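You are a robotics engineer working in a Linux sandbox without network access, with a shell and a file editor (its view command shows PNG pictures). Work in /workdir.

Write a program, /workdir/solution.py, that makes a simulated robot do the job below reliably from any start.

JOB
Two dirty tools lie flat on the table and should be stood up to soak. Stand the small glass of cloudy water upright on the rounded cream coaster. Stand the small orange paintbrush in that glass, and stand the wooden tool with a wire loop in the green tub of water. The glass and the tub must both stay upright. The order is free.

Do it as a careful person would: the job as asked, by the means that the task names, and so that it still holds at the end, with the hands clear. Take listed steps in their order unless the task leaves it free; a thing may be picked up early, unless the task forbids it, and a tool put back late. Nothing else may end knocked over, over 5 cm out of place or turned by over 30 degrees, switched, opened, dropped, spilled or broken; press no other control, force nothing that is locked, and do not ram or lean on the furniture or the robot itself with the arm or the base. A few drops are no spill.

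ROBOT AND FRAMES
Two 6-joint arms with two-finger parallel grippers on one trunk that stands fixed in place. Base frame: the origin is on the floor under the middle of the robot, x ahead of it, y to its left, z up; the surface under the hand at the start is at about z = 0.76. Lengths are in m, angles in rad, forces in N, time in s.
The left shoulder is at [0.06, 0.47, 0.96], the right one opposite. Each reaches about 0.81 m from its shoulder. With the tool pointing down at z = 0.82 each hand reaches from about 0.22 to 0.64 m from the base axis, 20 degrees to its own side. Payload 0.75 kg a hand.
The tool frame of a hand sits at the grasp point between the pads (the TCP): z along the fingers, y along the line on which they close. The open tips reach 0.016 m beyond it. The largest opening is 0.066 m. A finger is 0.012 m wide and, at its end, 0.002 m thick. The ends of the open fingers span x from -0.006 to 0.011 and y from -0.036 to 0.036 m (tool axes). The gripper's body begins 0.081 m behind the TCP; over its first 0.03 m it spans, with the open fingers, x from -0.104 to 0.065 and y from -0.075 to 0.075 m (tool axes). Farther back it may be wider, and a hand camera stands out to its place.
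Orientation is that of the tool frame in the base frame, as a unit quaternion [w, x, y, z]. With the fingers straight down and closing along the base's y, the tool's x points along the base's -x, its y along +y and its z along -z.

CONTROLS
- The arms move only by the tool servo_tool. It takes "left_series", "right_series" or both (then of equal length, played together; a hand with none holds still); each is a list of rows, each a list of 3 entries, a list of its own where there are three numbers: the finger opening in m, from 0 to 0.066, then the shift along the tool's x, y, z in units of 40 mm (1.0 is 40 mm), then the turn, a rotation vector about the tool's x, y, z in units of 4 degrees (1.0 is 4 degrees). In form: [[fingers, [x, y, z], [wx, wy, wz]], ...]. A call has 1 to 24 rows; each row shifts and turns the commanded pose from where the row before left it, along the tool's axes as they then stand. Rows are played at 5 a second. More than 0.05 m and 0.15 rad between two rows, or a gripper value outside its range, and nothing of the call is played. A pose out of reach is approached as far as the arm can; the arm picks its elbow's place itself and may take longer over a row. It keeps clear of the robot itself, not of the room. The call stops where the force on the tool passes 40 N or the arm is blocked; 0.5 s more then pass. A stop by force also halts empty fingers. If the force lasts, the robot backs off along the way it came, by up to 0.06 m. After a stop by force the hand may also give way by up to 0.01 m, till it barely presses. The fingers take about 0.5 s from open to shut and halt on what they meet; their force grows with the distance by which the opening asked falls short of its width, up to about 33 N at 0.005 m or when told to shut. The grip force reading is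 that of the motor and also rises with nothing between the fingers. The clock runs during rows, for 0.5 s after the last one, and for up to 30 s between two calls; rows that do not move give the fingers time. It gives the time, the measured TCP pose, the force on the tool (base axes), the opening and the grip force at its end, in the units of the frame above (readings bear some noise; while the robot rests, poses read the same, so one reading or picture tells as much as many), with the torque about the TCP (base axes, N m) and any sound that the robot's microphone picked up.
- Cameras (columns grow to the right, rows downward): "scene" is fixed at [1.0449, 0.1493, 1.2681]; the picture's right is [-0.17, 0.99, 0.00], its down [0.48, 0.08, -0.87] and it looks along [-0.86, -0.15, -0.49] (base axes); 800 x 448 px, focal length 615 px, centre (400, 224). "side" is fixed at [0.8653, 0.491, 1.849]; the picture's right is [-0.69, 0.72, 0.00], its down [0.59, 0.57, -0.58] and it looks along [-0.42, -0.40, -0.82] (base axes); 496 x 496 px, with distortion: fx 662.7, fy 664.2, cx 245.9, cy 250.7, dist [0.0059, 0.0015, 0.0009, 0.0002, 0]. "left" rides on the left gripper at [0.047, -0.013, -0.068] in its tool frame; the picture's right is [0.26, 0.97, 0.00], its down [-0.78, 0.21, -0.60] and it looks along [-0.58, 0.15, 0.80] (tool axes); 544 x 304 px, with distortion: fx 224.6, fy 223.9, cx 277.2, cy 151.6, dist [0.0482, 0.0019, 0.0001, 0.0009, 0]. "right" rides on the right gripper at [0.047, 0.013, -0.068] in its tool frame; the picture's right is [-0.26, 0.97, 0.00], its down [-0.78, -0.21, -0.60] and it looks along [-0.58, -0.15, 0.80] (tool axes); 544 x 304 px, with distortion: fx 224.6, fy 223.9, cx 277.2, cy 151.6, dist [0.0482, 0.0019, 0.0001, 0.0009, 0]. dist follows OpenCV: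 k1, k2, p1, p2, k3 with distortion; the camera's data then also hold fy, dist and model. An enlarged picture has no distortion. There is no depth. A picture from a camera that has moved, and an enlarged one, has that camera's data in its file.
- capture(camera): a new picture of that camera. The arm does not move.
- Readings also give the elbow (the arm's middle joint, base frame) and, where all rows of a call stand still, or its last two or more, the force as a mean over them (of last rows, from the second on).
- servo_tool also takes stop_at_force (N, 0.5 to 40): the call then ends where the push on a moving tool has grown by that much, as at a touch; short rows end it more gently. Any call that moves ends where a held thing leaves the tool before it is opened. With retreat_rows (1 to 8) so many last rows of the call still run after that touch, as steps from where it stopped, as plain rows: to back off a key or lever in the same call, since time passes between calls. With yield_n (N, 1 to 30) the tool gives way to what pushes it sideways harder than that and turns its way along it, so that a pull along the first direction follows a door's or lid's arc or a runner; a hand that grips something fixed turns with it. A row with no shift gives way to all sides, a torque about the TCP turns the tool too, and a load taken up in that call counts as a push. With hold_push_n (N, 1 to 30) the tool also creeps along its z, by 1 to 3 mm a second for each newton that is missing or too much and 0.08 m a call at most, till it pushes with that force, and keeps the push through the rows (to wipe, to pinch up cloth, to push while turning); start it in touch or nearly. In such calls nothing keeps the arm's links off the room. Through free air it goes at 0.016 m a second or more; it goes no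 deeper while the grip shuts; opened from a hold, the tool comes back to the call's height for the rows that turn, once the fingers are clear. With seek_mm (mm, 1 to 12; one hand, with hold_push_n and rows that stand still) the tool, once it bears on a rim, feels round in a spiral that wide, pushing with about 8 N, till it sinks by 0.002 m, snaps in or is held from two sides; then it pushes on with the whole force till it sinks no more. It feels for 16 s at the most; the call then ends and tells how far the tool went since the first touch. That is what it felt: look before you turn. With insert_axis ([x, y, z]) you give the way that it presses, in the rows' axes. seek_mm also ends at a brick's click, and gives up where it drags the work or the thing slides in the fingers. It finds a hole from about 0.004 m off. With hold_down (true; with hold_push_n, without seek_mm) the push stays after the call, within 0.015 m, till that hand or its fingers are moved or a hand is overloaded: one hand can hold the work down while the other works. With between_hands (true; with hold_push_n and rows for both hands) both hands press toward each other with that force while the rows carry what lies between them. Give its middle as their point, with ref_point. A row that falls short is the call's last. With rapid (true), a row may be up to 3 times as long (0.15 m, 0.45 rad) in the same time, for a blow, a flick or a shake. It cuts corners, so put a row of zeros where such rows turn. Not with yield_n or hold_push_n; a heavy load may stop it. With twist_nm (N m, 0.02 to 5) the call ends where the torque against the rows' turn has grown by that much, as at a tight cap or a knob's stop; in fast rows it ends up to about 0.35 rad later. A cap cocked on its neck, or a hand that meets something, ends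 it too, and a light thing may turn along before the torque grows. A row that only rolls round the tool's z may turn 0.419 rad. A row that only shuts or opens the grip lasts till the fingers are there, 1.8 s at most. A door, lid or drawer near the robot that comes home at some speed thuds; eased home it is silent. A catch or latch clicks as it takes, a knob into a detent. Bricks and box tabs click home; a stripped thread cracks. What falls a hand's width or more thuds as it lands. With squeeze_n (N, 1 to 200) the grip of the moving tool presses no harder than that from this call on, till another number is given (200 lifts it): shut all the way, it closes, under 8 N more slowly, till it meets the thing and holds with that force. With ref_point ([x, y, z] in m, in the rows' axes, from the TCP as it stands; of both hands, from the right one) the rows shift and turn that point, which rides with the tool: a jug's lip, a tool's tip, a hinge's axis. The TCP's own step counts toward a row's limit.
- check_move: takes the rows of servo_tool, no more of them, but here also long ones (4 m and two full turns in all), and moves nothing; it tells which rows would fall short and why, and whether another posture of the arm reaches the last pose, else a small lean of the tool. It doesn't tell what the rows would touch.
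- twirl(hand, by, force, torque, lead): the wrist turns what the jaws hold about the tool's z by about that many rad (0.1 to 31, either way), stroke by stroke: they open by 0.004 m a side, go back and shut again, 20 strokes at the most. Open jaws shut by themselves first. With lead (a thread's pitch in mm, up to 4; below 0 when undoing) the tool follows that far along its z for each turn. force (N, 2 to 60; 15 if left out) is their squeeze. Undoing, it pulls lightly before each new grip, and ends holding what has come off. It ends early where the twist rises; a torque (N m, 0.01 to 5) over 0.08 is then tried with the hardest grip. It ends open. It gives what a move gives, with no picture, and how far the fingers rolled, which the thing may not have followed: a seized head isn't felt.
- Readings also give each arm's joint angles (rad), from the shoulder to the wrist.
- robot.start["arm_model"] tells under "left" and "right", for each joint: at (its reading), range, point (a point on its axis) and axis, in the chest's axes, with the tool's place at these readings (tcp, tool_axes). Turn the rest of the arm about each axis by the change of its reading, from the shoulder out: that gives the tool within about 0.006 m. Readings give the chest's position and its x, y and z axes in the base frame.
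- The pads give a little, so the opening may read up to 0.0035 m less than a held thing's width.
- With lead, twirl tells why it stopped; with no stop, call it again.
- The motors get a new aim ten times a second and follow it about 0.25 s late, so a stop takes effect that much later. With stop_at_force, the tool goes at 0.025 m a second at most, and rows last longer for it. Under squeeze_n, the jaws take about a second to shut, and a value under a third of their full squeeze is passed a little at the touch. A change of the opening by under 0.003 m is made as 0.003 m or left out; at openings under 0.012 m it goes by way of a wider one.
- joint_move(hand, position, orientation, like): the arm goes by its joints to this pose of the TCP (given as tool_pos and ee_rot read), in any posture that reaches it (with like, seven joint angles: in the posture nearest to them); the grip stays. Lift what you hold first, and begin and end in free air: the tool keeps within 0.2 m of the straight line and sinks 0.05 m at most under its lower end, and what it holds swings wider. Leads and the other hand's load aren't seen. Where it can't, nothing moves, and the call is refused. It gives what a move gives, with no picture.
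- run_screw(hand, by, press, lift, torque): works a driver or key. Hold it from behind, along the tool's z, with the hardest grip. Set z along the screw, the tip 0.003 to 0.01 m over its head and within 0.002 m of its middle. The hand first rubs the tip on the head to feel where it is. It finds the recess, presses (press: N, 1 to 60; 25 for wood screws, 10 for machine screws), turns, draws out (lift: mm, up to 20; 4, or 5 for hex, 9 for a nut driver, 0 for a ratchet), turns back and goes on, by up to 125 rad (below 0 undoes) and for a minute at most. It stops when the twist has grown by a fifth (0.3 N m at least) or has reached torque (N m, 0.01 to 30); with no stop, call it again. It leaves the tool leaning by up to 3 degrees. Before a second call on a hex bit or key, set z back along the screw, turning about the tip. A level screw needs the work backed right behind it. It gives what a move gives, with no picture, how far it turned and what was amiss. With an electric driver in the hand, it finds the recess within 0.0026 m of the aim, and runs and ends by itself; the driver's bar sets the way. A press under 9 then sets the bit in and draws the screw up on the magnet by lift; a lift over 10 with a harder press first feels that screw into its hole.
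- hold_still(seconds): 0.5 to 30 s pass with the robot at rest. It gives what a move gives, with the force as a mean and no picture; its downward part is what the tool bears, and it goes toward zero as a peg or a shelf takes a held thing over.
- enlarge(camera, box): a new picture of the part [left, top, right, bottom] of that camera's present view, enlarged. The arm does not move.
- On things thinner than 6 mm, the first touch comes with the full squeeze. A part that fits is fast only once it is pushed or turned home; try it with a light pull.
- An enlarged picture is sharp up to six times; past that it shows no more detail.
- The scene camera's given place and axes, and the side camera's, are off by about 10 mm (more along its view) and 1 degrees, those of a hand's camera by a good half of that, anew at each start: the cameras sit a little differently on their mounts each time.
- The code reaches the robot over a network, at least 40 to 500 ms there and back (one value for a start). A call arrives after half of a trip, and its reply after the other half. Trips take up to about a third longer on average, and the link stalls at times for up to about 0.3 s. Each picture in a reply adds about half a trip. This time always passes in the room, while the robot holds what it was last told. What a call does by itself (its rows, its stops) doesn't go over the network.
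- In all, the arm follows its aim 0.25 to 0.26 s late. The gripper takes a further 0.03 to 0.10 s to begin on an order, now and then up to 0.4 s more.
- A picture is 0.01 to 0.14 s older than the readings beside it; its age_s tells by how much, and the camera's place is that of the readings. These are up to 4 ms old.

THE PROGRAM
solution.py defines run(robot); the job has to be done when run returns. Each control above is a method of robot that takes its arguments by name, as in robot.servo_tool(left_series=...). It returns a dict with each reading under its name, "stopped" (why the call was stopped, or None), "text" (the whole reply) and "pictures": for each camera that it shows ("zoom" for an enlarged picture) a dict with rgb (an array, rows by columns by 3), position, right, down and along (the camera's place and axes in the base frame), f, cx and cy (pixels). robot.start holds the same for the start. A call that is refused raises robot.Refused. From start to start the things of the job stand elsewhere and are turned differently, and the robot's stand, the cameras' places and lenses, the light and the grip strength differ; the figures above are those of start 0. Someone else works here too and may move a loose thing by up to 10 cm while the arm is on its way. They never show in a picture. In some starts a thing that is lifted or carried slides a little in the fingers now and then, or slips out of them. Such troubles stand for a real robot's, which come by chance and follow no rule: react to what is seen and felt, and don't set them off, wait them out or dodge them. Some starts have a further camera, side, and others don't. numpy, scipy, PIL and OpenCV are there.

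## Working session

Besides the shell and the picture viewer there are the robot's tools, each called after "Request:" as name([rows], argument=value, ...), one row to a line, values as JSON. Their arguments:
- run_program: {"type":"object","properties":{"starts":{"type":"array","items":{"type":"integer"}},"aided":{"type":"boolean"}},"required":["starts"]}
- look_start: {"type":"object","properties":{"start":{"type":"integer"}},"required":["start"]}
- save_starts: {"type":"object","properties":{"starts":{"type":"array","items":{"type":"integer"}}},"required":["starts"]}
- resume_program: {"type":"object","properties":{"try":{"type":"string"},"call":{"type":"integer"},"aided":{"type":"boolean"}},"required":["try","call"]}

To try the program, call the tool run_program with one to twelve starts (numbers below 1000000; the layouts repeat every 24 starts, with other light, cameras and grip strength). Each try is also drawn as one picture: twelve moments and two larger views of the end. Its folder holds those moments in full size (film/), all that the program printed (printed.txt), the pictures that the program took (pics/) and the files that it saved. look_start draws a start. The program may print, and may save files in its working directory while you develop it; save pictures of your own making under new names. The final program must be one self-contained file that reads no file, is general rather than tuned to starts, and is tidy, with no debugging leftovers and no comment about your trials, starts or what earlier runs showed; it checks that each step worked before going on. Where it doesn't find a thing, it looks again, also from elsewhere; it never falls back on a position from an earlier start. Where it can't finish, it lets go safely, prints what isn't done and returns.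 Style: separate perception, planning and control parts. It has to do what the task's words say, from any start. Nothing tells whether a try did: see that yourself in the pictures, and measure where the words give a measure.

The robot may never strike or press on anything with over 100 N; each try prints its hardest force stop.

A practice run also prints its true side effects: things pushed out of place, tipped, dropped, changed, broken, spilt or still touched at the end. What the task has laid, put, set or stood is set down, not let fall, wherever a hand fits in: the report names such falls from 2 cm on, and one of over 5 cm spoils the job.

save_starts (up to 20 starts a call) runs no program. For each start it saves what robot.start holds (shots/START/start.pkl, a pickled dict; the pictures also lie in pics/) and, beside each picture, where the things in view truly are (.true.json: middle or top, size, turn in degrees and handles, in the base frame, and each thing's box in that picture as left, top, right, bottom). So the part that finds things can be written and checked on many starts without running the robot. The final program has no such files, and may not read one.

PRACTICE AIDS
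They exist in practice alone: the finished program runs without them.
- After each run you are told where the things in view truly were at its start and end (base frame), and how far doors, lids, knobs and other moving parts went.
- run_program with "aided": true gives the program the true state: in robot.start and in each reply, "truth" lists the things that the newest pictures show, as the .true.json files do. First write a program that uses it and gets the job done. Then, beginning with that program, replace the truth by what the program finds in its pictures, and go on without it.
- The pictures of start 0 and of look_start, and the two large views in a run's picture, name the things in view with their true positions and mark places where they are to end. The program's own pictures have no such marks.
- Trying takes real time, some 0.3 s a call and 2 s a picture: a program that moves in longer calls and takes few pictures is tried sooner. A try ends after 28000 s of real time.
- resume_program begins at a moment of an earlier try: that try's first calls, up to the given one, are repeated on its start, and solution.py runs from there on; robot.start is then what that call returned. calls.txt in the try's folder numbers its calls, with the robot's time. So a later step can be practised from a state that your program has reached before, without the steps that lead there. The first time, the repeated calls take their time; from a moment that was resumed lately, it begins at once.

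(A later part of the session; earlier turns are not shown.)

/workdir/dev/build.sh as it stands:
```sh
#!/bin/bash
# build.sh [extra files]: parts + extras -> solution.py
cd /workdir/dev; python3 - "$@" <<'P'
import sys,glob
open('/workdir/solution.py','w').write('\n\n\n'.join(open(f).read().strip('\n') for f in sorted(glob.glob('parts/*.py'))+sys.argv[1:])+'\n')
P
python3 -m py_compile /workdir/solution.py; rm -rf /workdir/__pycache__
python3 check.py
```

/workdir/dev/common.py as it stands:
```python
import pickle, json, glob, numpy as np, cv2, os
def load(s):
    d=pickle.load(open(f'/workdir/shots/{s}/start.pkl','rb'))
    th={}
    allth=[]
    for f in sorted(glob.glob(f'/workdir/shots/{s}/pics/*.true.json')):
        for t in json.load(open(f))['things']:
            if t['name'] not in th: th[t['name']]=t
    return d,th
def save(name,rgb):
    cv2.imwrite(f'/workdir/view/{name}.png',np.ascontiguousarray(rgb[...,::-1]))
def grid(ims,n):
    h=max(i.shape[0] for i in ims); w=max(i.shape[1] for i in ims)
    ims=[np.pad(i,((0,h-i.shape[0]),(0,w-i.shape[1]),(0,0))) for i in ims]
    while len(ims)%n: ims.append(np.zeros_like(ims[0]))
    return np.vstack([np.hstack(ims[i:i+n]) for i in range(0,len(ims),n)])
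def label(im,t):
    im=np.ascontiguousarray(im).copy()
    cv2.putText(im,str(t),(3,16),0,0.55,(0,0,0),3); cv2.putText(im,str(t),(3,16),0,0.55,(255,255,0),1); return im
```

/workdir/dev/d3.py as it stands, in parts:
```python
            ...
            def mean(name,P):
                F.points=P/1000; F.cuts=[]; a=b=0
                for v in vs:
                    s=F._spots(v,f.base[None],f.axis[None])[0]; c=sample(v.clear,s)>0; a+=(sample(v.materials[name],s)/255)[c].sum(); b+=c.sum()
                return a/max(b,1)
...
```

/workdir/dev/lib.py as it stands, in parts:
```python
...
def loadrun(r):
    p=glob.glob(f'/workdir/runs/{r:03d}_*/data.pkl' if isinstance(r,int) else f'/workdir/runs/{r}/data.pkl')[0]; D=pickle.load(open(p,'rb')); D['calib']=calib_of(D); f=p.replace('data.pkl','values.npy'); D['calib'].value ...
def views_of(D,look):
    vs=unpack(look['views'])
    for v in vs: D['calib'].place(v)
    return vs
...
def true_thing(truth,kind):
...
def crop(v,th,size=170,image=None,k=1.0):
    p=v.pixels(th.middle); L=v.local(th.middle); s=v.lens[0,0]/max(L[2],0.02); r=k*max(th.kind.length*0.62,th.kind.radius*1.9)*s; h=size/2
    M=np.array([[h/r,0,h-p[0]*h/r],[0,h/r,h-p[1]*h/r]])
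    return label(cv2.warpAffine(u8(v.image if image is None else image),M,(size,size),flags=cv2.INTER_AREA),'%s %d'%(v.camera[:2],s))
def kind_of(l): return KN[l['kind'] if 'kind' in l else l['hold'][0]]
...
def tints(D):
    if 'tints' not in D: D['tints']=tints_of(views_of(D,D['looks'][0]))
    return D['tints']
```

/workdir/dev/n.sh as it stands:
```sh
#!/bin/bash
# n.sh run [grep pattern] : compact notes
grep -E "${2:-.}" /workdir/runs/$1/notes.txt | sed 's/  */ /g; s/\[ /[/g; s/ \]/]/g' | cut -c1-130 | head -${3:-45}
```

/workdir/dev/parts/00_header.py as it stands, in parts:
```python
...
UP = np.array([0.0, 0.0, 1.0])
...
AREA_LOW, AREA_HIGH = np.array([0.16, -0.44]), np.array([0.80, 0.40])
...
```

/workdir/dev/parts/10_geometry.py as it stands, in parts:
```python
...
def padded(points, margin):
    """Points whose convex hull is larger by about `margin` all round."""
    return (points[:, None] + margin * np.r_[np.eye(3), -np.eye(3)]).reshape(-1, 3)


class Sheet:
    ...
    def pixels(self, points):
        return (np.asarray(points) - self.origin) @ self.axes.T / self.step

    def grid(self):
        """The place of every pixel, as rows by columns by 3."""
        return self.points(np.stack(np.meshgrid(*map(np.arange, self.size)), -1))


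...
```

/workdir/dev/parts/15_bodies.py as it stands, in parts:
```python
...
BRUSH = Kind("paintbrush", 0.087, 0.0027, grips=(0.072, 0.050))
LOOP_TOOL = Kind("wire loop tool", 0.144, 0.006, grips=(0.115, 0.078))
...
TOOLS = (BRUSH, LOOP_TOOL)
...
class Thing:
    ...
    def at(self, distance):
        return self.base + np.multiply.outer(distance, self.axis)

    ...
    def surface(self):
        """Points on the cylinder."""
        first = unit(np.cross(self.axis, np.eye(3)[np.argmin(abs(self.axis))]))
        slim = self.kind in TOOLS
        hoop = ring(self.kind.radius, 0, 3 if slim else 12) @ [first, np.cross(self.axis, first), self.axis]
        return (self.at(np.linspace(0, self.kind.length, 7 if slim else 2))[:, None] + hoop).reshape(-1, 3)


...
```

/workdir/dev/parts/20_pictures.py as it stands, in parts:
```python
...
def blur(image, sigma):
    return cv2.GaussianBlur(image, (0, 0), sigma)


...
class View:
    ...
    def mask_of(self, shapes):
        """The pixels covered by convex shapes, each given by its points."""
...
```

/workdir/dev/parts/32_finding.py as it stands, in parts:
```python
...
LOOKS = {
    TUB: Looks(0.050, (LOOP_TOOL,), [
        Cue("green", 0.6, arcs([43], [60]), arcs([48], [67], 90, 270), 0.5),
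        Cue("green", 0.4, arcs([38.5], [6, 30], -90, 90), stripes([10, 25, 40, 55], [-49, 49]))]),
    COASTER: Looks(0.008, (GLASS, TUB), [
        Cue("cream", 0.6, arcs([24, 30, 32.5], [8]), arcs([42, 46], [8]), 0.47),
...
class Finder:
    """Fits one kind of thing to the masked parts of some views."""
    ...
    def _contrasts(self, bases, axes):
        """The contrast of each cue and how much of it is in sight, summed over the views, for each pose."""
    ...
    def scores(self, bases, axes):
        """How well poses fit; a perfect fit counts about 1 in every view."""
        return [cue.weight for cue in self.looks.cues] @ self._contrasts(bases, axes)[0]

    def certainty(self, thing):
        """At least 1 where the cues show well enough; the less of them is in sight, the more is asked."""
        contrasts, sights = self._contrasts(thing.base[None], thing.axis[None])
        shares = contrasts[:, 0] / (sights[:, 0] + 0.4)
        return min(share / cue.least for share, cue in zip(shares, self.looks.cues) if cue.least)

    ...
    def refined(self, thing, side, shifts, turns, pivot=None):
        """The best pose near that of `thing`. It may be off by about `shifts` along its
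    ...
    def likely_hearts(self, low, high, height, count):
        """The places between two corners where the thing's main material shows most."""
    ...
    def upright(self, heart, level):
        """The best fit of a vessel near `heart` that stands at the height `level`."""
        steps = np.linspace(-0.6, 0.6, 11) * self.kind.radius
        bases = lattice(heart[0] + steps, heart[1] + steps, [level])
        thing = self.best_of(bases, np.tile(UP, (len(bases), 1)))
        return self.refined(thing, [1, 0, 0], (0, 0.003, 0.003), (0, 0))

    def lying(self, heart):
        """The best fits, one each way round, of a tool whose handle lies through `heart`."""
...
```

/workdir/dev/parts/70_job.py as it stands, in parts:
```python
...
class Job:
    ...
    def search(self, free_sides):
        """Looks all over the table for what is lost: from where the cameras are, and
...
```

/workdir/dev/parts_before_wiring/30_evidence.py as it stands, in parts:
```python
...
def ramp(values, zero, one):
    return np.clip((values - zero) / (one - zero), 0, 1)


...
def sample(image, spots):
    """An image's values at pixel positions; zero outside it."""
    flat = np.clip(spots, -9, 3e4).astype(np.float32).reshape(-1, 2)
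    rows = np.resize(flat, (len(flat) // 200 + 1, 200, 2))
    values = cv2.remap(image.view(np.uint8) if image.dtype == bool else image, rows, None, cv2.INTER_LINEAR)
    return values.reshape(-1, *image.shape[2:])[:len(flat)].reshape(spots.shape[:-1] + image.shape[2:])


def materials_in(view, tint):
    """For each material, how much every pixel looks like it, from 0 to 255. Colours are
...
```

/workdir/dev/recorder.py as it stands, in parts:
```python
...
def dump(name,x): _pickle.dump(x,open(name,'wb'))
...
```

Request:
run_program(starts=[129,125,15,130,131,132,133,134], aided=true)

```text
start 129: the program ran to its end; ended at 391 s after 357 calls; force stops 0; side effects: none; picture: runs/018_start129/film.png
truly, at the start (base frame, m): small glass middle [0.548, -0.192, 0.785], turned -98.0 degrees; round clay coaster middle [0.328, -0.02, 0.764], turned -117.0 degrees; small paintbrush middle [0.498, -0.269, 0.762], turned 59.0 degrees; wire loop tool middle [0.316, -0.309, 0.766], turned 5.0 degrees; clay reclaim tub middle [0.556, 0.056, 0.793], turned -19.0 degrees; clear plastic film middle [0.388, 0.101, 0.773], its own corners [[0.304, 0.171, 0.76], [0.291, 0.051, 0.76], [0.472, 0.031, 0.76], [0.486, 0.148, 0.76]], 99% lying open; clear parts tray middle [0.386, 0.095, 0.769], turned -90.0 degrees; instruction leaflet middle [0.377, 0.089, 0.76], its own corners [[0.288, 0.147, 0.76], [0.308, 0.009, 0.76], [0.466, 0.032, 0.76], [0.446, 0.17, 0.76]], 100% lying open; lid middle [0.672, 0.109, 0.88], turned -96.0 degrees; used paper towel middle [0.344, 0.297, 0.765], its own corners [[0.296, 0.328, 0.763], [0.341, 0.24, 0.765], [0.392, 0.266, 0.763], [0.347, 0.354, 0.764]], 100% lying open; used paper towel middle [0.334, 0.321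, 0.77], its own corners [[0.289, 0.383, 0.769], [0.352, 0.245, 0.768], [0.379, 0.259, 0.771], [0.316, 0.397, 0.771]], 90% lying open; vitamin bottle middle [0.672, 0.109, 0.823], turned -96.0 degrees; clay mould tube middle [0.521, 0.295, 0.784], turned -90.0 degrees; wheel speed dial middle [0.412, 0.381, 0.799], turned to 0.0 degrees (shut 0.0, open 180.0); vase shaping guide middle [0.366, 0.367, 0.767], turned -90.0 degrees; cardboard box middle [0.426, 0.386, 0.801], turned -71.0 degrees
truly, at the end (base frame, m): small glass middle [0.326, -0.02, 0.793], turned -99.0 degrees; round clay coaster middle [0.328, -0.02, 0.764], turned -117.0 degrees; small paintbrush middle [0.316, -0.016, 0.81], turned -26.0 degrees; wire loop tool middle [0.572, 0.066, 0.813], turned -155.0 degrees; clay reclaim tub middle [0.556, 0.056, 0.793], turned -19.0 degrees; wheel head middle [0.408, 0.446, 0.841], turned -90.0 degrees; splash pan middle [0.408, 0.446, 0.827], turned -79.0 degrees; wheel speed dial middle [0.412, 0.381, 0.799], turned to 0.0 degrees (shut 0.0, open 180.0); mini pottery wheel middle [0.408, 0.446, 0.796], turned -79.0 degrees; cardboard box middle [0.426, 0.386, 0.801], turned -71.0 degrees; vase shaping guide middle [0.366, 0.367, 0.767], turned -90.0 degrees; used paper towel middle [0.334, 0.321, 0.77], its own corners [[0.289, 0.383, 0.769], [0.352, 0.245, 0.768], [0.379, 0.259, 0.771], [0.316, 0.397, 0.771]], 90% lying open; bowl shaping guide middle [0.381, 0.382, 0.767], turned -90.0 degrees; clay comb middle [0.34, 0.444, 0.764], turned -90.0 degrees; smeared foil scrap middle [0.291, 0.429, 0.764], its own corners [[0.269, 0.457, 0.763], [0.275, 0.397, 0.763], [0.313, 0.401, 0.763], [0.307, 0.461, 0.763]], 100% lying open; used paper towel middle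 [0.344, 0.297, 0.765], its own corners [[0.296, 0.328, 0.763], [0.341, 0.24, 0.765], [0.392, 0.266, 0.763], [0.347, 0.354, 0.764]], 100% lying open
truly, parts that move: wheel speed dial turns from 0 (shut) to 180 (open) degrees: 0 at the start, 0 to 0 on the way, 0 at the end
Trying again: the right arm stopped: stopped in row 5 (right hand): the held thing left the tool; the commanded pose is now the measured one.

start 125: the program ran to its end; ended at 470 s after 375 calls; force stops 0; side effects: none; picture: runs/018_start125/film.png
truly, at the start (base frame, m): small glass middle [0.387, -0.063, 0.785], turned -17.0 degrees; round clay coaster middle [0.292, 0.111, 0.764], turned 13.0 degrees; small paintbrush middle [0.488, -0.05, 0.762], turned -151.0 degrees; wire loop tool middle [0.25, -0.137, 0.766], turned 96.0 degrees; clay reclaim tub middle [0.42, 0.097, 0.793], turned 113.0 degrees; clear plastic film middle [0.338, 0.251, 0.773], its own corners [[0.254, 0.321, 0.76], [0.241, 0.201, 0.76], [0.422, 0.181, 0.76], [0.436, 0.298, 0.76]], 99% lying open; clear parts tray middle [0.336, 0.245, 0.769], turned -90.0 degrees; instruction leaflet middle [0.327, 0.239, 0.76], its own corners [[0.238, 0.297, 0.76], [0.258, 0.159, 0.76], [0.416, 0.182, 0.76], [0.396, 0.32, 0.76]], 100% lying open; lid middle [0.622, 0.259, 0.88], turned -96.0 degrees; vitamin bottle middle [0.622, 0.259, 0.823], turned -96.0 degrees; used paper towel middle [0.294, 0.447, 0.765], its own corners [[0.246, 0.478, 0.763], [0.291, 0.39, 0.765], [0.342, 0.416, 0.763], [0.297, 0.504, 0.764]], 100% lying open; clay mould tube middle [0.471, 0.445, 0.784], turned -90.0 degrees
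truly, at the end (base frame, m): small glass middle [0.291, 0.113, 0.793], turned -18.0 degrees; round clay coaster middle [0.292, 0.111, 0.764], turned 13.0 degrees; small paintbrush middle [0.3, 0.118, 0.81], turned -149.0 degrees; wire loop tool middle [0.438, 0.106, 0.814], turned -147.0 degrees; clay reclaim tub middle [0.42, 0.097, 0.793], turned 113.0 degrees; used paper towel middle [0.294, 0.447, 0.765], its own corners [[0.246, 0.478, 0.763], [0.291, 0.39, 0.765], [0.342, 0.416, 0.763], [0.297, 0.504, 0.764]], 100% lying open; wheel speed dial middle [0.362, 0.531, 0.799], turned to 0.0 degrees (shut 0.0, open 180.0); wheel head middle [0.358, 0.596, 0.841], turned -90.0 degrees; used paper towel middle [0.284, 0.471, 0.77], its own corners [[0.239, 0.533, 0.769], [0.302, 0.395, 0.768], [0.329, 0.409, 0.771], [0.266, 0.547, 0.771]], 90% lying open; wheel spindle middle [0.358, 0.596, 0.832], turned to -0.0 degrees (shut 0.0, open 360.0); cardboard box middle [0.376, 0.536, 0.801], turned -71.0 degrees; clear plastic film middle [0.338, 0.251, 0.773], its own corners [[0.254, 0.321, 0.76], [0.241, 0.201, 0.76], [0.422, 0.181, 0.76], [0.436, 0.298, 0.76]], 99% lying open; splash pan middle [0.358, 0.596, 0.827], turned -79.0 degrees; clay mould tube middle [0.471, 0.445, 0.784], turned -90.0 degrees; vase shaping guide middle [0.316, 0.517, 0.767], turned -90.0 degrees; clear parts tray middle [0.336, 0.245, 0.769], turned -90.0 degrees
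truly, parts that move: wheel speed dial turns from 0 (shut) to 180 (open) degrees: 0 at the start, 0 to 0 on the way, 0 at the end; wheel spindle turns from 0 (shut) to 360 (open) degrees: -0 at the start, -0 to -0 on the way, -0 at the end

start 15: the program ran to its end; ended at 421 s after 402 calls; force stops 0; side effects: none; picture: runs/018_start15/film.png
truly, at the start (base frame, m): small glass middle [0.53, 0.002, 0.785], turned -121.0 degrees; round clay coaster middle [0.297, -0.087, 0.764], turned 25.0 degrees; small paintbrush middle [0.593, -0.126, 0.762], turned 28.0 degrees; wire loop tool middle [0.454, -0.149, 0.766], turned -9.0 degrees; clay reclaim tub middle [0.563, 0.171, 0.793], turned 84.0 degrees; clear plastic film middle [0.388, 0.201, 0.773], its own corners [[0.304, 0.271, 0.76], [0.291, 0.151, 0.76], [0.472, 0.131, 0.76], [0.486, 0.248, 0.76]], 99% lying open; clear parts tray middle [0.386, 0.195, 0.769], turned -90.0 degrees; instruction leaflet middle [0.377, 0.189, 0.76], its own corners [[0.288, 0.247, 0.76], [0.308, 0.109, 0.76], [0.466, 0.132, 0.76], [0.446, 0.27, 0.76]], 100% lying open; lid middle [0.672, 0.209, 0.88], turned -96.0 degrees; used paper towel middle [0.344, 0.397, 0.765], its own corners [[0.296, 0.428, 0.763], [0.341, 0.34, 0.765], [0.392, 0.366, 0.763], [0.347, 0.454, 0.764]], 100% lying open; used paper towel middle [0.334, 0.421, 0.77], its own corners [[0.289, 0.483, 0.769], [0.352, 0.345, 0.768], [0.379, 0.359, 0.771], [0.316, 0.497, 0.771]], 90% lying open; vitamin bottle middle [0.672, 0.209, 0.823], turned -96.0 degrees
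truly, at the end (base frame, m): small glass middle [0.298, -0.088, 0.793], turned -151.0 degrees; round clay coaster middle [0.297, -0.087, 0.764], turned 25.0 degrees; small paintbrush middle [0.288, -0.089, 0.81], turned -3.0 degrees; wire loop tool middle [0.573, 0.152, 0.815], turned 122.0 degrees; clay reclaim tub middle [0.563, 0.171, 0.793], turned 84.0 degrees; wheel head middle [0.408, 0.546, 0.841], turned -90.0 degrees; wheel spindle middle [0.408, 0.546, 0.832], turned to -0.0 degrees (shut 0.0, open 360.0); wheel speed dial middle [0.412, 0.481, 0.799], turned to 0.0 degrees (shut 0.0, open 180.0); used paper towel middle [0.334, 0.421, 0.77], its own corners [[0.289, 0.483, 0.769], [0.352, 0.345, 0.768], [0.379, 0.359, 0.771], [0.316, 0.497, 0.771]], 90% lying open; splash pan middle [0.408, 0.546, 0.827], turned -79.0 degrees; used paper towel middle [0.344, 0.397, 0.765], its own corners [[0.296, 0.428, 0.763], [0.341, 0.34, 0.765], [0.392, 0.366, 0.763], [0.347, 0.454, 0.764]], 100% lying open; cardboard box middle [0.426, 0.486, 0.801], turned -71.0 degrees; vase shaping guide middle [0.366, 0.467, 0.767], turned -90.0 degrees; bowl shaping guide middle [0.381, 0.482, 0.767], turned -90.0 degrees; mini pottery wheel middle [0.408, 0.546, 0.796], turned -79.0 degrees; smeared foil scrap middle [0.291, 0.529, 0.764], its own corners [[0.269, 0.557, 0.763], [0.275, 0.497, 0.763], [0.313, 0.501, 0.763], [0.307, 0.561, 0.763]], 100% lying open
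truly, parts that move: wheel speed dial turns from 0 (shut) to 180 (open) degrees: 0 at the start, 0 to 0 on the way, 0 at the end; wheel spindle turns from 0 (shut) to 360 (open) degrees: -0 at the start, -0 to -0 on the way, -0 at the end
Trying again: the paintbrush is not where it was.

start 130: the program ran to its end; ended at 297 s after 296 calls; force stops 0; side effects: none; picture: runs/018_start130/film.png
truly, at the start (base frame, m): small glass middle [0.468, 0.017, 0.785], turned 50.0 degrees; round clay coaster middle [0.352, -0.001, 0.764], turned 115.0 degrees; small paintbrush middle [0.376, -0.086, 0.762], turned -2.0 degrees; wire loop tool middle [0.23, -0.112, 0.766], turned -94.0 degrees; clay reclaim tub middle [0.57, 0.117, 0.793], turned 114.0 degrees; clear plastic film middle [0.338, 0.251, 0.773], its own corners [[0.254, 0.321, 0.76], [0.241, 0.201, 0.76], [0.422, 0.181, 0.76], [0.436, 0.298, 0.76]], 99% lying open; clear parts tray middle [0.336, 0.245, 0.769], turned -90.0 degrees; instruction leaflet middle [0.327, 0.239, 0.76], its own corners [[0.238, 0.297, 0.76], [0.258, 0.159, 0.76], [0.416, 0.182, 0.76], [0.396, 0.32, 0.76]], 100% lying open; lid middle [0.622, 0.259, 0.88], turned -96.0 degrees; vitamin bottle middle [0.622, 0.259, 0.823], turned -96.0 degrees; used paper towel middle [0.294, 0.447, 0.765], its own corners [[0.246, 0.477, 0.763], [0.292, 0.39, 0.765], [0.342, 0.416, 0.763], [0.297, 0.504, 0.764]], 100% lying open; used paper towel middle [0.285, 0.471, 0.77], its own corners [[0.24, 0.533, 0.769], [0.302, 0.395, 0.768], [0.329, 0.409, 0.771], [0.267, 0.547, 0.771]], 90% lying open
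truly, at the end (base frame, m): small glass middle [0.354, -0.004, 0.793], turned 49.0 degrees; round clay coaster middle [0.352, -0.001, 0.764], turned 115.0 degrees; small paintbrush middle [0.348, 0.004, 0.81], turned -58.0 degrees; wire loop tool middle [0.589, 0.117, 0.813], turned 179.0 degrees; clay reclaim tub middle [0.57, 0.117, 0.793], turned 114.0 degrees; wheel speed dial middle [0.362, 0.531, 0.799], turned to 0.0 degrees (shut 0.0, open 180.0); wheel head middle [0.358, 0.596, 0.841], turned -90.0 degrees; used paper towel middle [0.294, 0.447, 0.765], its own corners [[0.246, 0.477, 0.763], [0.292, 0.39, 0.765], [0.342, 0.416, 0.763], [0.297, 0.504, 0.764]], 100% lying open; used paper towel middle [0.285, 0.471, 0.77], its own corners [[0.24, 0.533, 0.769], [0.302, 0.395, 0.768], [0.329, 0.409, 0.771], [0.267, 0.547, 0.771]], 90% lying open; cardboard box middle [0.376, 0.536, 0.801], turned -71.0 degrees; clear plastic film middle [0.338, 0.251, 0.773], its own corners [[0.254, 0.321, 0.76], [0.241, 0.201, 0.76], [0.422, 0.181, 0.76], [0.436, 0.298, 0.76]], 99% lying open; splash pan middle [0.358, 0.596, 0.827], turned -79.0 degrees; vase shaping guide middle [0.316, 0.517, 0.767], turned -90.0 degrees; clear parts tray middle [0.336, 0.245, 0.769], turned -90.0 degrees; bowl shaping guide middle [0.331, 0.531, 0.767], turned -90.0 degrees; instruction leaflet middle [0.327, 0.239, 0.76], its own corners [[0.238, 0.297, 0.76], [0.258, 0.159, 0.76], [0.416, 0.182, 0.76], [0.396, 0.32, 0.76]], 100% lying open
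truly, parts that move: wheel speed dial turns from 0 (shut) to 180 (open) degrees: 0 at the start, 0 to 0 on the way, 0 at the end; tea light carton lid turns from 0 (shut) to 170 (open) degrees: -0 at the start, -0 to -0 on the way, -0 at the end

start 131: the program ran to its end; ended at 458 s after 412 calls; force stops 0; side effects: none; picture: runs/018_start131/film.png
truly, at the start (base frame, m): small glass middle [0.402, 0.047, 0.785], turned 14.0 degrees; round clay coaster middle [0.229, 0.0, 0.764], turned -85.0 degrees; small paintbrush middle [0.525, -0.154, 0.762], turned -158.0 degrees; wire loop tool middle [0.446, -0.114, 0.766], turned 89.0 degrees; clay reclaim tub middle [0.51, 0.075, 0.793], turned -109.0 degrees; clear plastic film middle [0.338, 0.251, 0.773], its own corners [[0.254, 0.321, 0.76], [0.241, 0.201, 0.76], [0.422, 0.181, 0.76], [0.436, 0.298, 0.76]], 99% lying open; clear parts tray middle [0.336, 0.245, 0.769], turned -90.0 degrees; instruction leaflet middle [0.327, 0.239, 0.76], its own corners [[0.238, 0.297, 0.76], [0.258, 0.159, 0.76], [0.416, 0.182, 0.76], [0.396, 0.32, 0.76]], 100% lying open; lid middle [0.622, 0.259, 0.88], turned -96.0 degrees; vitamin bottle middle [0.622, 0.259, 0.823], turned -96.0 degrees; used paper towel middle [0.294, 0.447, 0.765], its own corners [[0.246, 0.477, 0.763], [0.292, 0.39, 0.765], [0.342, 0.416, 0.763], [0.297, 0.504, 0.764]], 100% lying open; clay mould tube middle [0.471, 0.445, 0.784], turned -90.0 degrees; used paper towel middle [0.285, 0.471, 0.77], its own corners [[0.24, 0.533, 0.769], [0.302, 0.395, 0.768], [0.329, 0.409, 0.771], [0.267, 0.547, 0.771]], 90% lying open; clay press middle [0.488, 0.471, 0.788], turned -71.0 degrees; wheel speed dial middle [0.362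, 0.531, 0.799], turned to 0.0 degrees (shut 0.0, open 180.0)
truly, at the end (base frame, m): small glass middle [0.226, -0.001, 0.793], turned 11.0 degrees; round clay coaster middle [0.229, 0.0, 0.764], turned -85.0 degrees; small paintbrush middle [0.22, 0.007, 0.81], turned -46.0 degrees; wire loop tool middle [0.53, 0.083, 0.814], turned -154.0 degrees; clay reclaim tub middle [0.511, 0.075, 0.793], turned -108.0 degrees; wheel speed dial middle [0.362, 0.531, 0.799], turned to 0.0 degrees (shut 0.0, open 180.0); used paper towel middle [0.294, 0.447, 0.765], its own corners [[0.246, 0.477, 0.763], [0.292, 0.39, 0.765], [0.342, 0.416, 0.763], [0.297, 0.504, 0.764]], 100% lying open; wheel head middle [0.358, 0.596, 0.841], turned -90.0 degrees; used paper towel middle [0.285, 0.471, 0.77], its own corners [[0.24, 0.533, 0.769], [0.302, 0.395, 0.768], [0.329, 0.409, 0.771], [0.267, 0.547, 0.771]], 90% lying open; cardboard box middle [0.376, 0.536, 0.801], turned -71.0 degrees; clear plastic film middle [0.338, 0.251, 0.773], its own corners [[0.254, 0.321, 0.76], [0.241, 0.201, 0.76], [0.422, 0.181, 0.76], [0.436, 0.298, 0.76]], 99% lying open; clay mould tube middle [0.471, 0.445, 0.784], turned -90.0 degrees; splash pan middle [0.358, 0.596, 0.827], turned -79.0 degrees; vase shaping guide middle [0.316, 0.517, 0.767], turned -90.0 degrees; clear parts tray middle [0.336, 0.245, 0.769], turned -90.0 degrees; bowl shaping guide middle [0.331, 0.531, 0.767], turned -90.0 degrees
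truly, parts that move: wheel speed dial turns from 0 (shut) to 180 (open) degrees: 0 at the start, 0 to 0 on the way, 0 at the end; wheel spindle turns from 0 (shut) to 360 (open) degrees: -0 at the start, -0 to -0 on the way, -0 at the end
Trying again: the wire loop tool is not where it was.
Trying again: the right arm stopped: stopped in row 17 (right hand): the held thing left the tool; the commanded pose is now the measured one.

start 132: the program ran to its end; ended at 330 s after 305 calls; force stops 0; side effects: none; picture: runs/018_start132/film.png
truly, at the start (base frame, m): small glass middle [0.587, -0.118, 0.785], turned -62.0 degrees; round clay coaster middle [0.418, 0.069, 0.764], turned 150.0 degrees; small paintbrush middle [0.46, -0.045, 0.762], turned -81.0 degrees; wire loop tool middle [0.311, -0.036, 0.766], turned -163.0 degrees; clay reclaim tub middle [0.638, 0.101, 0.793], turned 91.0 degrees; clear plastic film middle [0.388, 0.201, 0.773], its own corners [[0.304, 0.271, 0.76], [0.291, 0.151, 0.76], [0.472, 0.131, 0.76], [0.486, 0.248, 0.76]], 99% lying open; clear parts tray middle [0.386, 0.195, 0.769], turned -90.0 degrees; instruction leaflet middle [0.377, 0.189, 0.76], its own corners [[0.288, 0.247, 0.76], [0.308, 0.109, 0.76], [0.466, 0.132, 0.76], [0.446, 0.27, 0.76]], 100% lying open; used paper towel middle [0.344, 0.397, 0.765], its own corners [[0.296, 0.428, 0.763], [0.341, 0.34, 0.765], [0.392, 0.366, 0.763], [0.347, 0.454, 0.764]], 100% lying open; used paper towel middle [0.334, 0.421, 0.77], its own corners [[0.289, 0.483, 0.769], [0.352, 0.345, 0.768], [0.379, 0.359, 0.771], [0.316, 0.497, 0.771]], 90% lying open; lid middle [0.672, 0.209, 0.88], turned -96.0 degrees; clay mould tube middle [0.521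, 0.395, 0.784], turned -90.0 degrees; wheel speed dial middle [0.412, 0.481, 0.799], turned to 0.0 degrees (shut 0.0, open 180.0); vase shaping guide middle [0.366, 0.467, 0.767], turned -90.0 degrees; vitamin bottle middle [0.672, 0.209, 0.823], turned -96.0 degrees; cardboard box middle [0.426, 0.486, 0.801], turned -71.0 degrees
truly, at the end (base frame, m): small glass middle [0.422, 0.063, 0.793], turned -46.0 degrees; round clay coaster middle [0.418, 0.069, 0.764], turned 150.0 degrees; small paintbrush middle [0.431, 0.068, 0.81], turned -148.0 degrees; wire loop tool middle [0.658, 0.096, 0.815], turned 163.0 degrees; clay reclaim tub middle [0.638, 0.101, 0.793], turned 91.0 degrees; wheel head middle [0.408, 0.546, 0.841], turned -90.0 degrees; wheel speed dial middle [0.412, 0.481, 0.799], turned to 0.0 degrees (shut 0.0, open 180.0); used paper towel middle [0.334, 0.421, 0.77], its own corners [[0.289, 0.483, 0.769], [0.352, 0.345, 0.768], [0.379, 0.359, 0.771], [0.316, 0.497, 0.771]], 90% lying open; splash pan middle [0.408, 0.546, 0.827], turned -79.0 degrees; used paper towel middle [0.344, 0.397, 0.765], its own corners [[0.296, 0.428, 0.763], [0.341, 0.34, 0.765], [0.392, 0.366, 0.763], [0.347, 0.454, 0.764]], 100% lying open; cardboard box middle [0.426, 0.486, 0.801], turned -71.0 degrees; vase shaping guide middle [0.366, 0.467, 0.767], turned -90.0 degrees; bowl shaping guide middle [0.381, 0.482, 0.767], turned -90.0 degrees; mini pottery wheel middle [0.408, 0.546, 0.796], turned -79.0 degrees; clay mould tube middle [0.521, 0.395, 0.784], turned -90.0 degrees; smeared foil scrap middle [0.291, 0.529, 0.764], its own corners [[0.269, 0.557, 0.763], [0.275, 0.497, 0.763], [0.313, 0.501, 0.763], [0.307, 0.561, 0.763]], 100% lying open
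truly, parts that move: wheel speed dial turns from 0 (shut) to 180 (open) degrees: 0 at the start, 0 to 0 on the way, 0 at the end; tea light carton lid turns from 0 (shut) to 170 (open) degrees: -0 at the start, -0 to -0 on the way, -0 at the end

start 133: the program ran to its end; ended at 463 s after 357 calls; force stops 0; side effects: none; picture: runs/018_start133/film.png
truly, at the start (base frame, m): small glass middle [0.493, -0.026, 0.785], turned 134.0 degrees; round clay coaster middle [0.316, 0.063, 0.764], turned -4.0 degrees; small paintbrush middle [0.475, -0.177, 0.762], turned -45.0 degrees; wire loop tool middle [0.366, -0.044, 0.766], turned -150.0 degrees; clay reclaim tub middle [0.543, 0.098, 0.793], turned -140.0 degrees; clear plastic film middle [0.338, 0.251, 0.773], its own corners [[0.254, 0.321, 0.76], [0.241, 0.201, 0.76], [0.422, 0.181, 0.76], [0.436, 0.298, 0.76]], 99% lying open; clear parts tray middle [0.336, 0.245, 0.769], turned -90.0 degrees; instruction leaflet middle [0.327, 0.239, 0.76], its own corners [[0.238, 0.297, 0.76], [0.258, 0.159, 0.76], [0.416, 0.182, 0.76], [0.396, 0.32, 0.76]], 100% lying open; lid middle [0.622, 0.259, 0.88], turned -96.0 degrees
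truly, at the end (base frame, m): small glass middle [0.317, 0.066, 0.793], turned 134.0 degrees; round clay coaster middle [0.316, 0.063, 0.764], turned -4.0 degrees; small paintbrush middle [0.543, -0.113, 0.762], turned -53.0 degrees; wire loop tool middle [0.563, 0.103, 0.814], turned -161.0 degrees; clay reclaim tub middle [0.543, 0.098, 0.793], turned -140.0 degrees; wheel speed dial middle [0.362, 0.531, 0.799], turned to 0.0 degrees (shut 0.0, open 180.0); wheel head middle [0.358, 0.596, 0.841], turned -90.0 degrees; used paper towel middle [0.294, 0.447, 0.765], its own corners [[0.246, 0.477, 0.763], [0.292, 0.39, 0.765], [0.342, 0.416, 0.763], [0.297, 0.504, 0.764]], 100% lying open; used paper towel middle [0.285, 0.471, 0.77], its own corners [[0.24, 0.533, 0.769], [0.302, 0.395, 0.768], [0.329, 0.409, 0.771], [0.267, 0.547, 0.771]], 90% lying open; wheel spindle middle [0.358, 0.596, 0.832], turned to -0.0 degrees (shut 0.0, open 360.0); cardboard box middle [0.376, 0.536, 0.801], turned -71.0 degrees; splash pan middle [0.358, 0.596, 0.827], turned -79.0 degrees; clear plastic film middle [0.338, 0.251, 0.773], its own corners [[0.254, 0.321, 0.76], [0.241, 0.201, 0.76], [0.422, 0.181, 0.76], [0.436, 0.298, 0.76]], 99% lying open; vase shaping guide middle [0.316, 0.517, 0.767], turned -90.0 degrees; clear parts tray middle [0.336, 0.245, 0.769], turned -90.0 degrees; bowl shaping guide middle [0.331, 0.531, 0.767], turned -90.0 degrees
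truly, parts that move: wheel speed dial turns from 0 (shut) to 180 (open) degrees: 0 at the start, 0 to 0 on the way, 0 at the end; wheel spindle turns from 0 (shut) to 360 (open) degrees: -0 at the start, -0 to -0 on the way, -0 at the end
Trying again: the paintbrush is not where it was.
Not done: the paintbrush was not seen standing on or in the glass.

start 134: the program ran to its end; ended at 710 s after 652 calls; force stops 0; side effects: none; picture: runs/018_start134/film.png
truly, at the start (base frame, m): small glass middle [0.544, -0.002, 0.785], turned -2.0 degrees; round clay coaster middle [0.308, 0.146, 0.764], turned 154.0 degrees; small paintbrush middle [0.526, -0.121, 0.762], turned 34.0 degrees; wire loop tool middle [0.291, -0.072, 0.766], turned 155.0 degrees; clay reclaim tub middle [0.482, 0.166, 0.793], turned -24.0 degrees; clear plastic film middle [0.338, 0.301, 0.773], its own corners [[0.254, 0.371, 0.76], [0.241, 0.251, 0.76], [0.422, 0.231, 0.76], [0.436, 0.348, 0.76]], 99% lying open; clear parts tray middle [0.336, 0.295, 0.769], turned -90.0 degrees; instruction leaflet middle [0.327, 0.289, 0.76], its own corners [[0.238, 0.347, 0.76], [0.258, 0.209, 0.76], [0.416, 0.232, 0.76], [0.396, 0.37, 0.76]], 100% lying open; lid middle [0.622, 0.309, 0.88], turned -96.0 degrees
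truly, at the end (base frame, m): small glass middle [0.313, 0.144, 0.793], turned 42.0 degrees; round clay coaster middle [0.308, 0.146, 0.764], turned 154.0 degrees; small paintbrush middle [0.526, -0.121, 0.762], turned 34.0 degrees; wire loop tool middle [0.495, 0.181, 0.813], turned -132.0 degrees; clay reclaim tub middle [0.483, 0.166, 0.793], turned -23.0 degrees; clear plastic film middle [0.338, 0.301, 0.773], its own corners [[0.254, 0.371, 0.76], [0.241, 0.251, 0.76], [0.422, 0.231, 0.76], [0.436, 0.348, 0.76]], 99% lying open; clear parts tray middle [0.336, 0.295, 0.769], turned -90.0 degrees; instruction leaflet middle [0.327, 0.289, 0.76], its own corners [[0.238, 0.347, 0.76], [0.258, 0.209, 0.76], [0.416, 0.232, 0.76], [0.396, 0.37, 0.76]], 100% lying open; used paper towel middle [0.294, 0.497, 0.765], its own corners [[0.246, 0.528, 0.763], [0.291, 0.44, 0.765], [0.342, 0.466, 0.763], [0.297, 0.554, 0.764]], 100% lying open; used paper towel middle [0.284, 0.521, 0.77], its own corners [[0.239, 0.583, 0.769], [0.302, 0.445, 0.768], [0.329, 0.459, 0.771], [0.266, 0.597, 0.771]], 90% lying open; wheel speed dial middle [0.362, 0.581, 0.799], turned to 0.0 degrees (shut 0.0, open 180.0); cardboard box middle [0.376, 0.586, 0.801], turned -71.0 degrees; wheel head middle [0.358, 0.646, 0.841], turned -90.0 degrees; lid middle [0.622, 0.309, 0.88], turned -96.0 degrees; vase shaping guide middle [0.316, 0.567, 0.767], turned -90.0 degrees; bowl shaping guide middle [0.331, 0.582, 0.767], turned -90.0 degrees
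truly, parts that move: wheel speed dial turns from 0 (shut) to 180 (open) degrees: 0 at the start, 0 to 0 on the way, 0 at the end; tea light carton lid turns from 0 (shut) to 170 (open) degrees: -0 at the start, -0 to -0 on the way, -0 at the end
Not done: the paintbrush was not seen standing on or in the glass.
```

```bash
cd /workdir/dev; PYTHONPATH=. python3 /tmp/e.py && ./build.sh recorder.py; ./n.sh 018_start133 'paint|LET|fit' 30; echo; ./n.sh 018_start134 'paint|LET|fit|MOVE' 30
```

```text
unused: ['_time']
[100 133s] fit {'scene': 1, 'side': 1, 'left': 7, 'right': 7}
[100 133s] L4 wide paint nv 16 cert 1.72 at [476. -178.8 762.7] err [1. -1.8 0.] 0.90
[166 226s] L14 near paint nv 4 cert 2.02 shift [-0.4 1.6 0.] err [0.6 -0.1 0.] 0.92
[166 226s] MOVE paint right cost 1.00 (0.454 -0.156 0.777 136 -8) grip 0.074
[172 247s] L15 near paint nv 4 cert 2.04 shift [0.3 -0.7 0.] err [0.8 -0.8 0.] 0.77
[173 252s] MOVED small paintbrush [68. 64. 0.] since 172
[178 253s] L16 near paint nv 4 cert 0.73 NONE
[178 253s] LET_GO <run_path>.Setback: the paintbrush is not where it was
[202 266s] L21 near paint nv 4 cert 0.35 NONE
[220 266s] L22 wide paint nv 4 cert 1.70 shift [68.3 64.7 0.] err [1.1 -0.1 0.] 0.27
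[288 365s] L31 near paint nv 4 cert 1.71 shift [-0. -0.3 0.] err [1. -0.4 0.] 0.57
[357 450s] L43 near paint nv 4 cert 1.88 shift [0.1 0.1 0.] err [1.2 -0.3 0.] 0.50
[357 450s] end [('glass', 0), ('clay ', 0), ('paint', 0), ('oop t', 50), ('eclai', 0)]

[98 105s] fit {'scene': 1, 'side': 1, 'left': 7, 'right': 7}
[98 105s] L4 wide paint nv 16 cert 0.85 NONE
[192 224s] fit {'scene': 1, 'side': 1, 'left': 7, 'right': 7}
[192 224s] L9 wide paint nv 16 cert 0.80 NONE
[286 333s] fit {'scene': 1, 'side': 1, 'left': 7, 'right': 6}
[286 333s] L14 wide paint nv 16 cert 0.98 NONE
[286 333s] MOVE glass left cost 1.21 (0.543 0.006 0.796 -45 32) grip 0.036
[367 402s] L24 wide paint nv 4 cert 0.81 NONE
[413 464s] L25 wide paint nv 11 cert 0.68 NONE
[459 519s] L26 wide paint nv 18 cert 0.67 NONE
[459 519s] MOVE wire left cost 1.76 (0.331 -0.085 0.777 -205 -16) grip 0.112
[517 570s] L34 wide paint nv 4 cert 0.94 NONE
[518 578s] MOVED wire loop tool [-13. -11. -14.] since 517
[560 591s] L40 wide paint nv 4 cert 0.86 NONE
[606 655s] L41 wide paint nv 11 cert 0.80 NONE
[652 710s] L42 wide paint nv 18 cert 0.71 NONE
[652 710s] end [('glass', 0), ('clay ', 0), ('paint', 0), ('oop t', 42), ('eclai', 0)]
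```

```bash
cd /workdir/dev; export OMP_NUM_THREADS=1 OPENBLAS_NUM_THREADS=1; cat > f1.py <<'E'
from lib import *
import sys
D=loadrun(sys.argv[1]); T=tints(D); l=D['looks'][int(sys.argv[2])]; kind=kind_of(l); vs=views_of(D,l); tr=true_thing(l['truth'],kind)
for v in vs: v.materials=materials_in(v,T[v.camera])
F=Finder(kind,vs,[v.clear for v in vs]); t=F.refined(tr,np.cross(UP,tr.axis),(0.004,0.004,0),(0.03,0)) if kind in TOOLS else F.upright(tr.base,tr.base[2]); print(F.certainty(t),((t.middle-tr.middle)*1e3).round(1))
ims=[]; name=LOOKS[kind].cues[0].material
for v in vs:
    c,s=Finder(kind,[v],[v.clear])._contrasts(t.base[None],t.axis[None])
    if s[0,0]>0:
        ims+=[label(crop(v,t,150),'       %.2f'%(c[0,0]/s[0,0])),crop(v,t,150,np.dstack([v.materials[name]]*3))]
        px=sample(blur(v.image,0.5*max(v.detail/1000,1)),v.pixels(t.at(np.linspace(0.05,0.08,6)))).mean(0); lg=np.log(px+6)-T[v.camera]; y=lg[1]-lg[2]; r=lg[0]-lg[1]-0.4*y
        print(v.camera[:2],int(v.detail),px.round(),'y %.2f r %.2f'%(y,r),c[:,0].round(2),s[0].round(1))
save('f1',grid(ims,8))
E
python3 f1.py 018_start134 4
```

```text
0.8578684311701976 [2.1 5.1 0. ]
sc 1656 [245. 206. 146.] y 0.03 r 0.02 [-0.04 -0.01  0.98  0.82] [1.]
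si 1653 [284. 279. 220.] y 0.03 r -0.06 [0.   0.   0.88 0.84] [1.]
le 1352 [0. 0. 0.] y -0.26 r -0.02 [0.08 0.25 0.73 0.85] [0.2]
le 1306 [200.  97.  26.] y 0.89 r 0.21 [0.91 0.95 0.96 0.9 ] [1.]
le 1082 [213. 129.  70.] y 0.31 r 0.24 [0.38 0.48 0.   0.  ] [0.6]
le 1058 [177. 102.  50.] y 0.40 r 0.24 [0.44 0.79 0.55 0.39] [1.]
ri 1102 [223. 169. 109.] y 0.20 r 0.11 [0.25 0.25 0.46 0.38] [1.]
ri 1295 [244. 208. 154.] y 0.07 r 0.05 [0.19 0.01 0.34 0.82] [1.]
ri 1355 [237. 188. 136.] y 0.09 r 0.12 [0.5  0.23 0.99 0.66] [1.]
ri 1139 [241. 154.  80.] y 0.40 r 0.20 [0.63 0.82 0.72 0.26] [1.]
ri 1051 [227. 185. 130.] y 0.12 r 0.07 [-0.01  0.02  0.56  0.37] [1.]
```

View /workdir/view/f1.png

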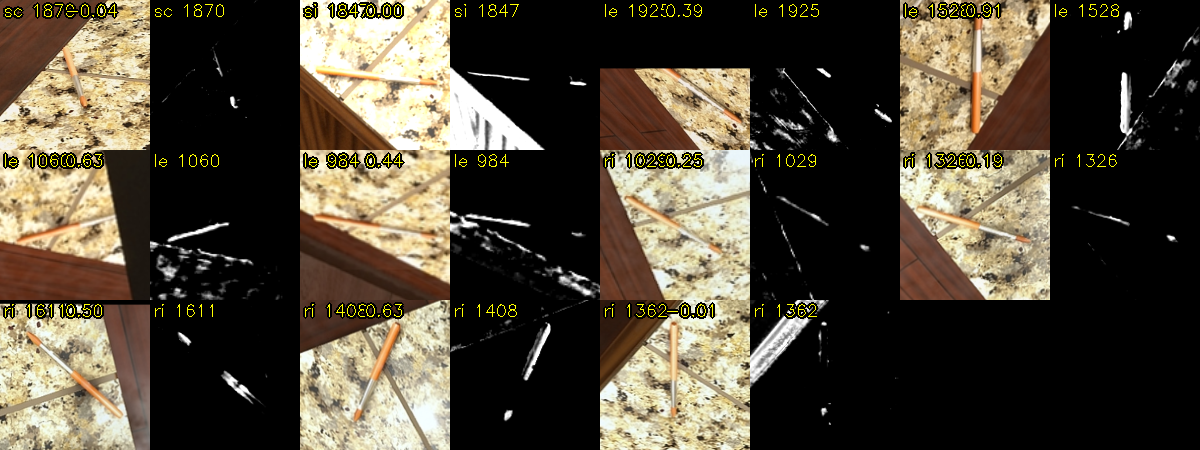

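```bash
cd /workdir/dev; export OMP_NUM_THREADS=1 OPENBLAS_NUM_THREADS=1; cat > q1.py <<'E'
import glob,re,sys,collections
S=collections.defaultdict(list)
for p in sorted(glob.glob('/workdir/runs/%s_*/notes.txt'%(sys.argv[1] if sys.argv[1:] else '01[3-8]'))):
    for l in open(p):
        m=re.search(r' L(\d+) (wide|near|hand) (\w+) +nv (\d+) cert (-?[\d.]+)( NONE)?',l)
        if m and (not m[6] or m[2]=='hand' or int(m[4])>12): S[m[3],m[2]].append((float(m[5]),p.split('/')[-2].replace('_start',':'),m[1],m[6] or ''))
for k in sorted(S):
    v=sorted(S[k]); seen=set(); out=[]
    for c,r,i,n in v:
        if r not in seen: seen.add(r); out.append(f'{c} {r}/{i}{n}')
    print(*k,len(v),'med',v[len(v)//2][0],'|',', '.join(out[:4]))
E
python3 q1.py
cat > f2.py <<'E'
from lib import *
import sys
base=materials_in
def mats(view,tint):
    m=base(view,tint)
    millimetre = max(view.detail / 1000, 1.0); colours = blur(view.image, 0.5 * millimetre); logs = np.log(colours + 6) - tint
    yellow = logs[..., 1] - logs[..., 2]; red = logs[..., 0] - logs[..., 1] - 0.4 * yellow; lit = ramp(colours.max(2), 45, 70)
    out=[m]
    for a,b in((0.06,0.16),(0.03,0.13)):
        out.append(dict(m,orange=(255*ramp(red,a,b)*ramp(yellow-0.5*red,-0.08,0.04)*lit*view.filled).astype(np.uint8)))
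    return out
rows=[]
for p in sorted(glob.glob('/workdir/runs/01[3-8]_*/data.pkl'))[int(sys.argv[1])::2]:
    D=loadrun(p.split('/')[-2]); L=D['looks']; T=tints(D); done=set()
    for i,l in enumerate(L):
        if l['what']=='find' and l['anywhere'] and (len(l['views']),) not in done:
            done.add((len(l['views']),)); vs=views_of(D,l); M=[mats(v,T[v.camera]) for v in vs]
            tr=true_thing(l['truth'],BRUSH); wire=true_thing(l['truth'],LOOP_TOOL)
            for k in range(3):
                for v,m in zip(vs,M): v.materials=m[k]
                for pos in (1,0):
                    if pos and tr.base[2]>0.766: continue
                    cov=[padded(wire.surface(),0.004)]+([] if pos else [padded(tr.surface(),0.012)])
                    F=Finder(BRUSH,vs,[v.clear&~v.mask_of(cov) for v in vs])
                    hearts=F.likely_hearts(AREA_LOW,AREA_HIGH,BRUSH.radius,8); rank=-1
                    if pos:
                        near=[j for j,h in enumerate(hearts) if np.linalg.norm(h-tr.at(0.064))<0.03]; rank=near[0] if near else 99; hearts=hearts[near[:1]] if near else [tr.at(0.064)]
                    fits=sum((F.lying(h) for h in hearts),[])
                    if pos: fits=[max(fits,key=lambda f:F.scores(f.base[None],f.axis[None])[0])]
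                    for f in fits:
                        cs=[Finder._contrasts(type('F',(),dict(looks=F.looks,views=[v],maps=[mp],masks=[mk])),f.base[None],f.axis[None]) for v,mp,mk in zip(vs,F.maps,F.masks)]
                        rows.append(dict(run=D['name'],i=i,nv=len(vs),k=k,pos=pos,rank=rank,at=f.middle,flip=f.axis@tr.axis,c=np.array([c[0][:,0] for c in cs]),s=np.array([c[1][:,0] for c in cs])))
pickle.dump(rows,open(f'f2_{sys.argv[1]}.pkl','wb'))
E
time (python3 f2.py 0 & python3 f2.py 1; wait)
```

```text
coast near 162 med 1.27 | 0.61 015:17/9, 0.64 015:15/9, 0.66 015:23/9, 0.75 018:15/9
coast wide 32 med 1.82 | 1.53 014:14/1, 1.58 018:130/1, 1.64 018:131/1, 1.66 016:129/1
glass hand 66 med 2.0 | 1.33 015:21/8, 1.38 014:14/7, 1.38 018:131/8, 1.45 016:121/8
glass near 249 med 2.1 | 1.18 016:123/19, 1.34 014:11/19, 1.44 015:18/5, 1.45 014:9/5
glass wide 33 med 2.28 | 1.45 018:131/24, 1.68 015:18/2, 1.77 015:19/2, 1.77 016:125/2
paint hand 96 med 3.24 | 1.73 016:129/40, 2.01 018:131/19, 2.04 018:132/17, 2.07 016:127/24
paint near 204 med 1.84 | 0.89 015:18/26, 0.93 014:10/13, 0.93 018:131/16, 1.01 018:130/26
paint wide 37 med 1.74 | 0.67 018:134/26 NONE, 1.27 015:16/4, 1.42 014:14/4, 1.44 018:130/4
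tub near 199 med 1.73 | 1.29 015:16/19, 1.29 016:129/78, 1.33 018:129/41, 1.34 014:11/28
tub wide 32 med 1.92 | 1.85 018:132/0, 1.87 018:129/0, 1.88 016:129/0, 1.9 014:10/0
wire hand 137 med 2.71 | 1.76 018:131/46, 2.2 015:23/39, 2.24 015:21/46, 2.24 018:130/20
wire near 228 med 1.73 | 1.13 018:134/23, 1.24 018:131/28, 1.25 015:18/13, 1.36 014:14/34
wire wide 35 med 1.83 | 1.04 018:134/3, 1.51 018:131/3, 1.56 016:129/71, 1.62 014:14/3
real	3m33.140s
user	6m50.664s
sys	0m2.438s
```

```bash
cd /workdir/dev; cat > f3.py <<'E'
import pickle,numpy as np
rows=sum((pickle.load(open(f'f2_{i}.pkl','rb')) for i in (0,1)),[])
W=np.array([.55,.15,.15,.15])
def sh(r): return r['c'].sum(0)/(r['s'].sum(0)+0.4)
defs={'main':lambda r:sh(r)[0],'all':lambda r:sh(r)@W,'even':lambda r:sh(r)@[.4,.2,.25,.15],'min':lambda r:min(sh(r)[0],sh(r)[1:].mean())}
for k in range(3):
    print('k',k,'ranks',sorted(r['rank'] for r in rows if r['k']==k and r['pos'])[-4:],'flipped',sum(r['flip']<0.9 for r in rows if r['k']==k and r['pos']))
    for n,f in defs.items():
        o=[]
        for big in(1,0):
            P=sorted(f(r) for r in rows if r['k']==k and r['pos'] and (r['nv']>8)==big); N=sorted((f(r) for r in rows if r['k']==k and not r['pos'] and (r['nv']>8)==big),reverse=True)
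            o.append('pos %s med %.2f neg %s'%(np.round(P[:4],2),np.median(P),np.round(N[:3],2)))
        print('  ',n,*o,sep=' | ')
E
python3 f3.py
```

```text
k 0 ranks [1, 1, 2, 2] flipped 0
   | main | pos [0.23 0.23 0.33 0.48] med 0.69 neg [0.35 0.35 0.34] | pos [0.29 0.38 0.6  0.63] med 0.62 neg [0.35 0.35 0.34]
   | all | pos [0.36 0.37 0.42 0.53] med 0.68 neg [0.28 0.25 0.24] | pos [0.36 0.47 0.58 0.6 ] med 0.59 neg [0.26 0.26 0.25]
   | even | pos [0.4  0.41 0.46 0.55] med 0.69 neg [0.28 0.25 0.24] | pos [0.39 0.5  0.56 0.59] med 0.58 neg [0.26 0.26 0.25]
   | min | pos [0.23 0.23 0.33 0.48] med 0.65 neg [0.2  0.18 0.18] | pos [0.29 0.38 0.52 0.55] med 0.54 neg [0.18 0.18 0.18]
k 1 ranks [1, 1, 1, 2] flipped 0
   | main | pos [0.3  0.32 0.41 0.66] med 0.83 neg [0.41 0.4  0.39] | pos [0.35 0.58 0.72 0.75] med 0.73 neg [0.39 0.39 0.39]
   | all | pos [0.43 0.45 0.52 0.69] med 0.81 neg [0.31 0.31 0.29] | pos [0.43 0.63 0.65 0.7 ] med 0.68 neg [0.27 0.27 0.27]
   | even | pos [0.47 0.5  0.58 0.7 ] med 0.82 neg [0.33 0.33 0.3 ] | pos [0.46 0.65 0.65 0.69] med 0.67 neg [0.24 0.24 0.24]
   | min | pos [0.3  0.32 0.41 0.66] med 0.78 neg [0.27 0.26 0.24] | pos [0.35 0.57 0.58 0.65] med 0.62 neg [0.18 0.18 0.17]
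k 2 ranks [1, 1, 1, 3] flipped 0
   | main | pos [0.34 0.41 0.5  0.72] med 0.85 neg [0.41 0.4  0.4 ] | pos [0.39 0.68 0.69 0.7 ] med 0.69 neg [0.42 0.42 0.33]
   | all | pos [0.46 0.51 0.57 0.73] med 0.83 neg [0.34 0.34 0.32] | pos [0.46 0.65 0.68 0.69] med 0.68 neg [0.27 0.26 0.25]
   | even | pos [0.51 0.55 0.61 0.73] med 0.82 neg [0.35 0.35 0.33] | pos [0.49 0.66 0.69 0.69] med 0.69 neg [0.24 0.23 0.22]
   | min | pos [0.34 0.41 0.5  0.71] med 0.77 neg [0.28 0.28 0.26] | pos [0.39 0.6  0.65 0.66] med 0.66 neg [0.19 0.18 0.17]
```

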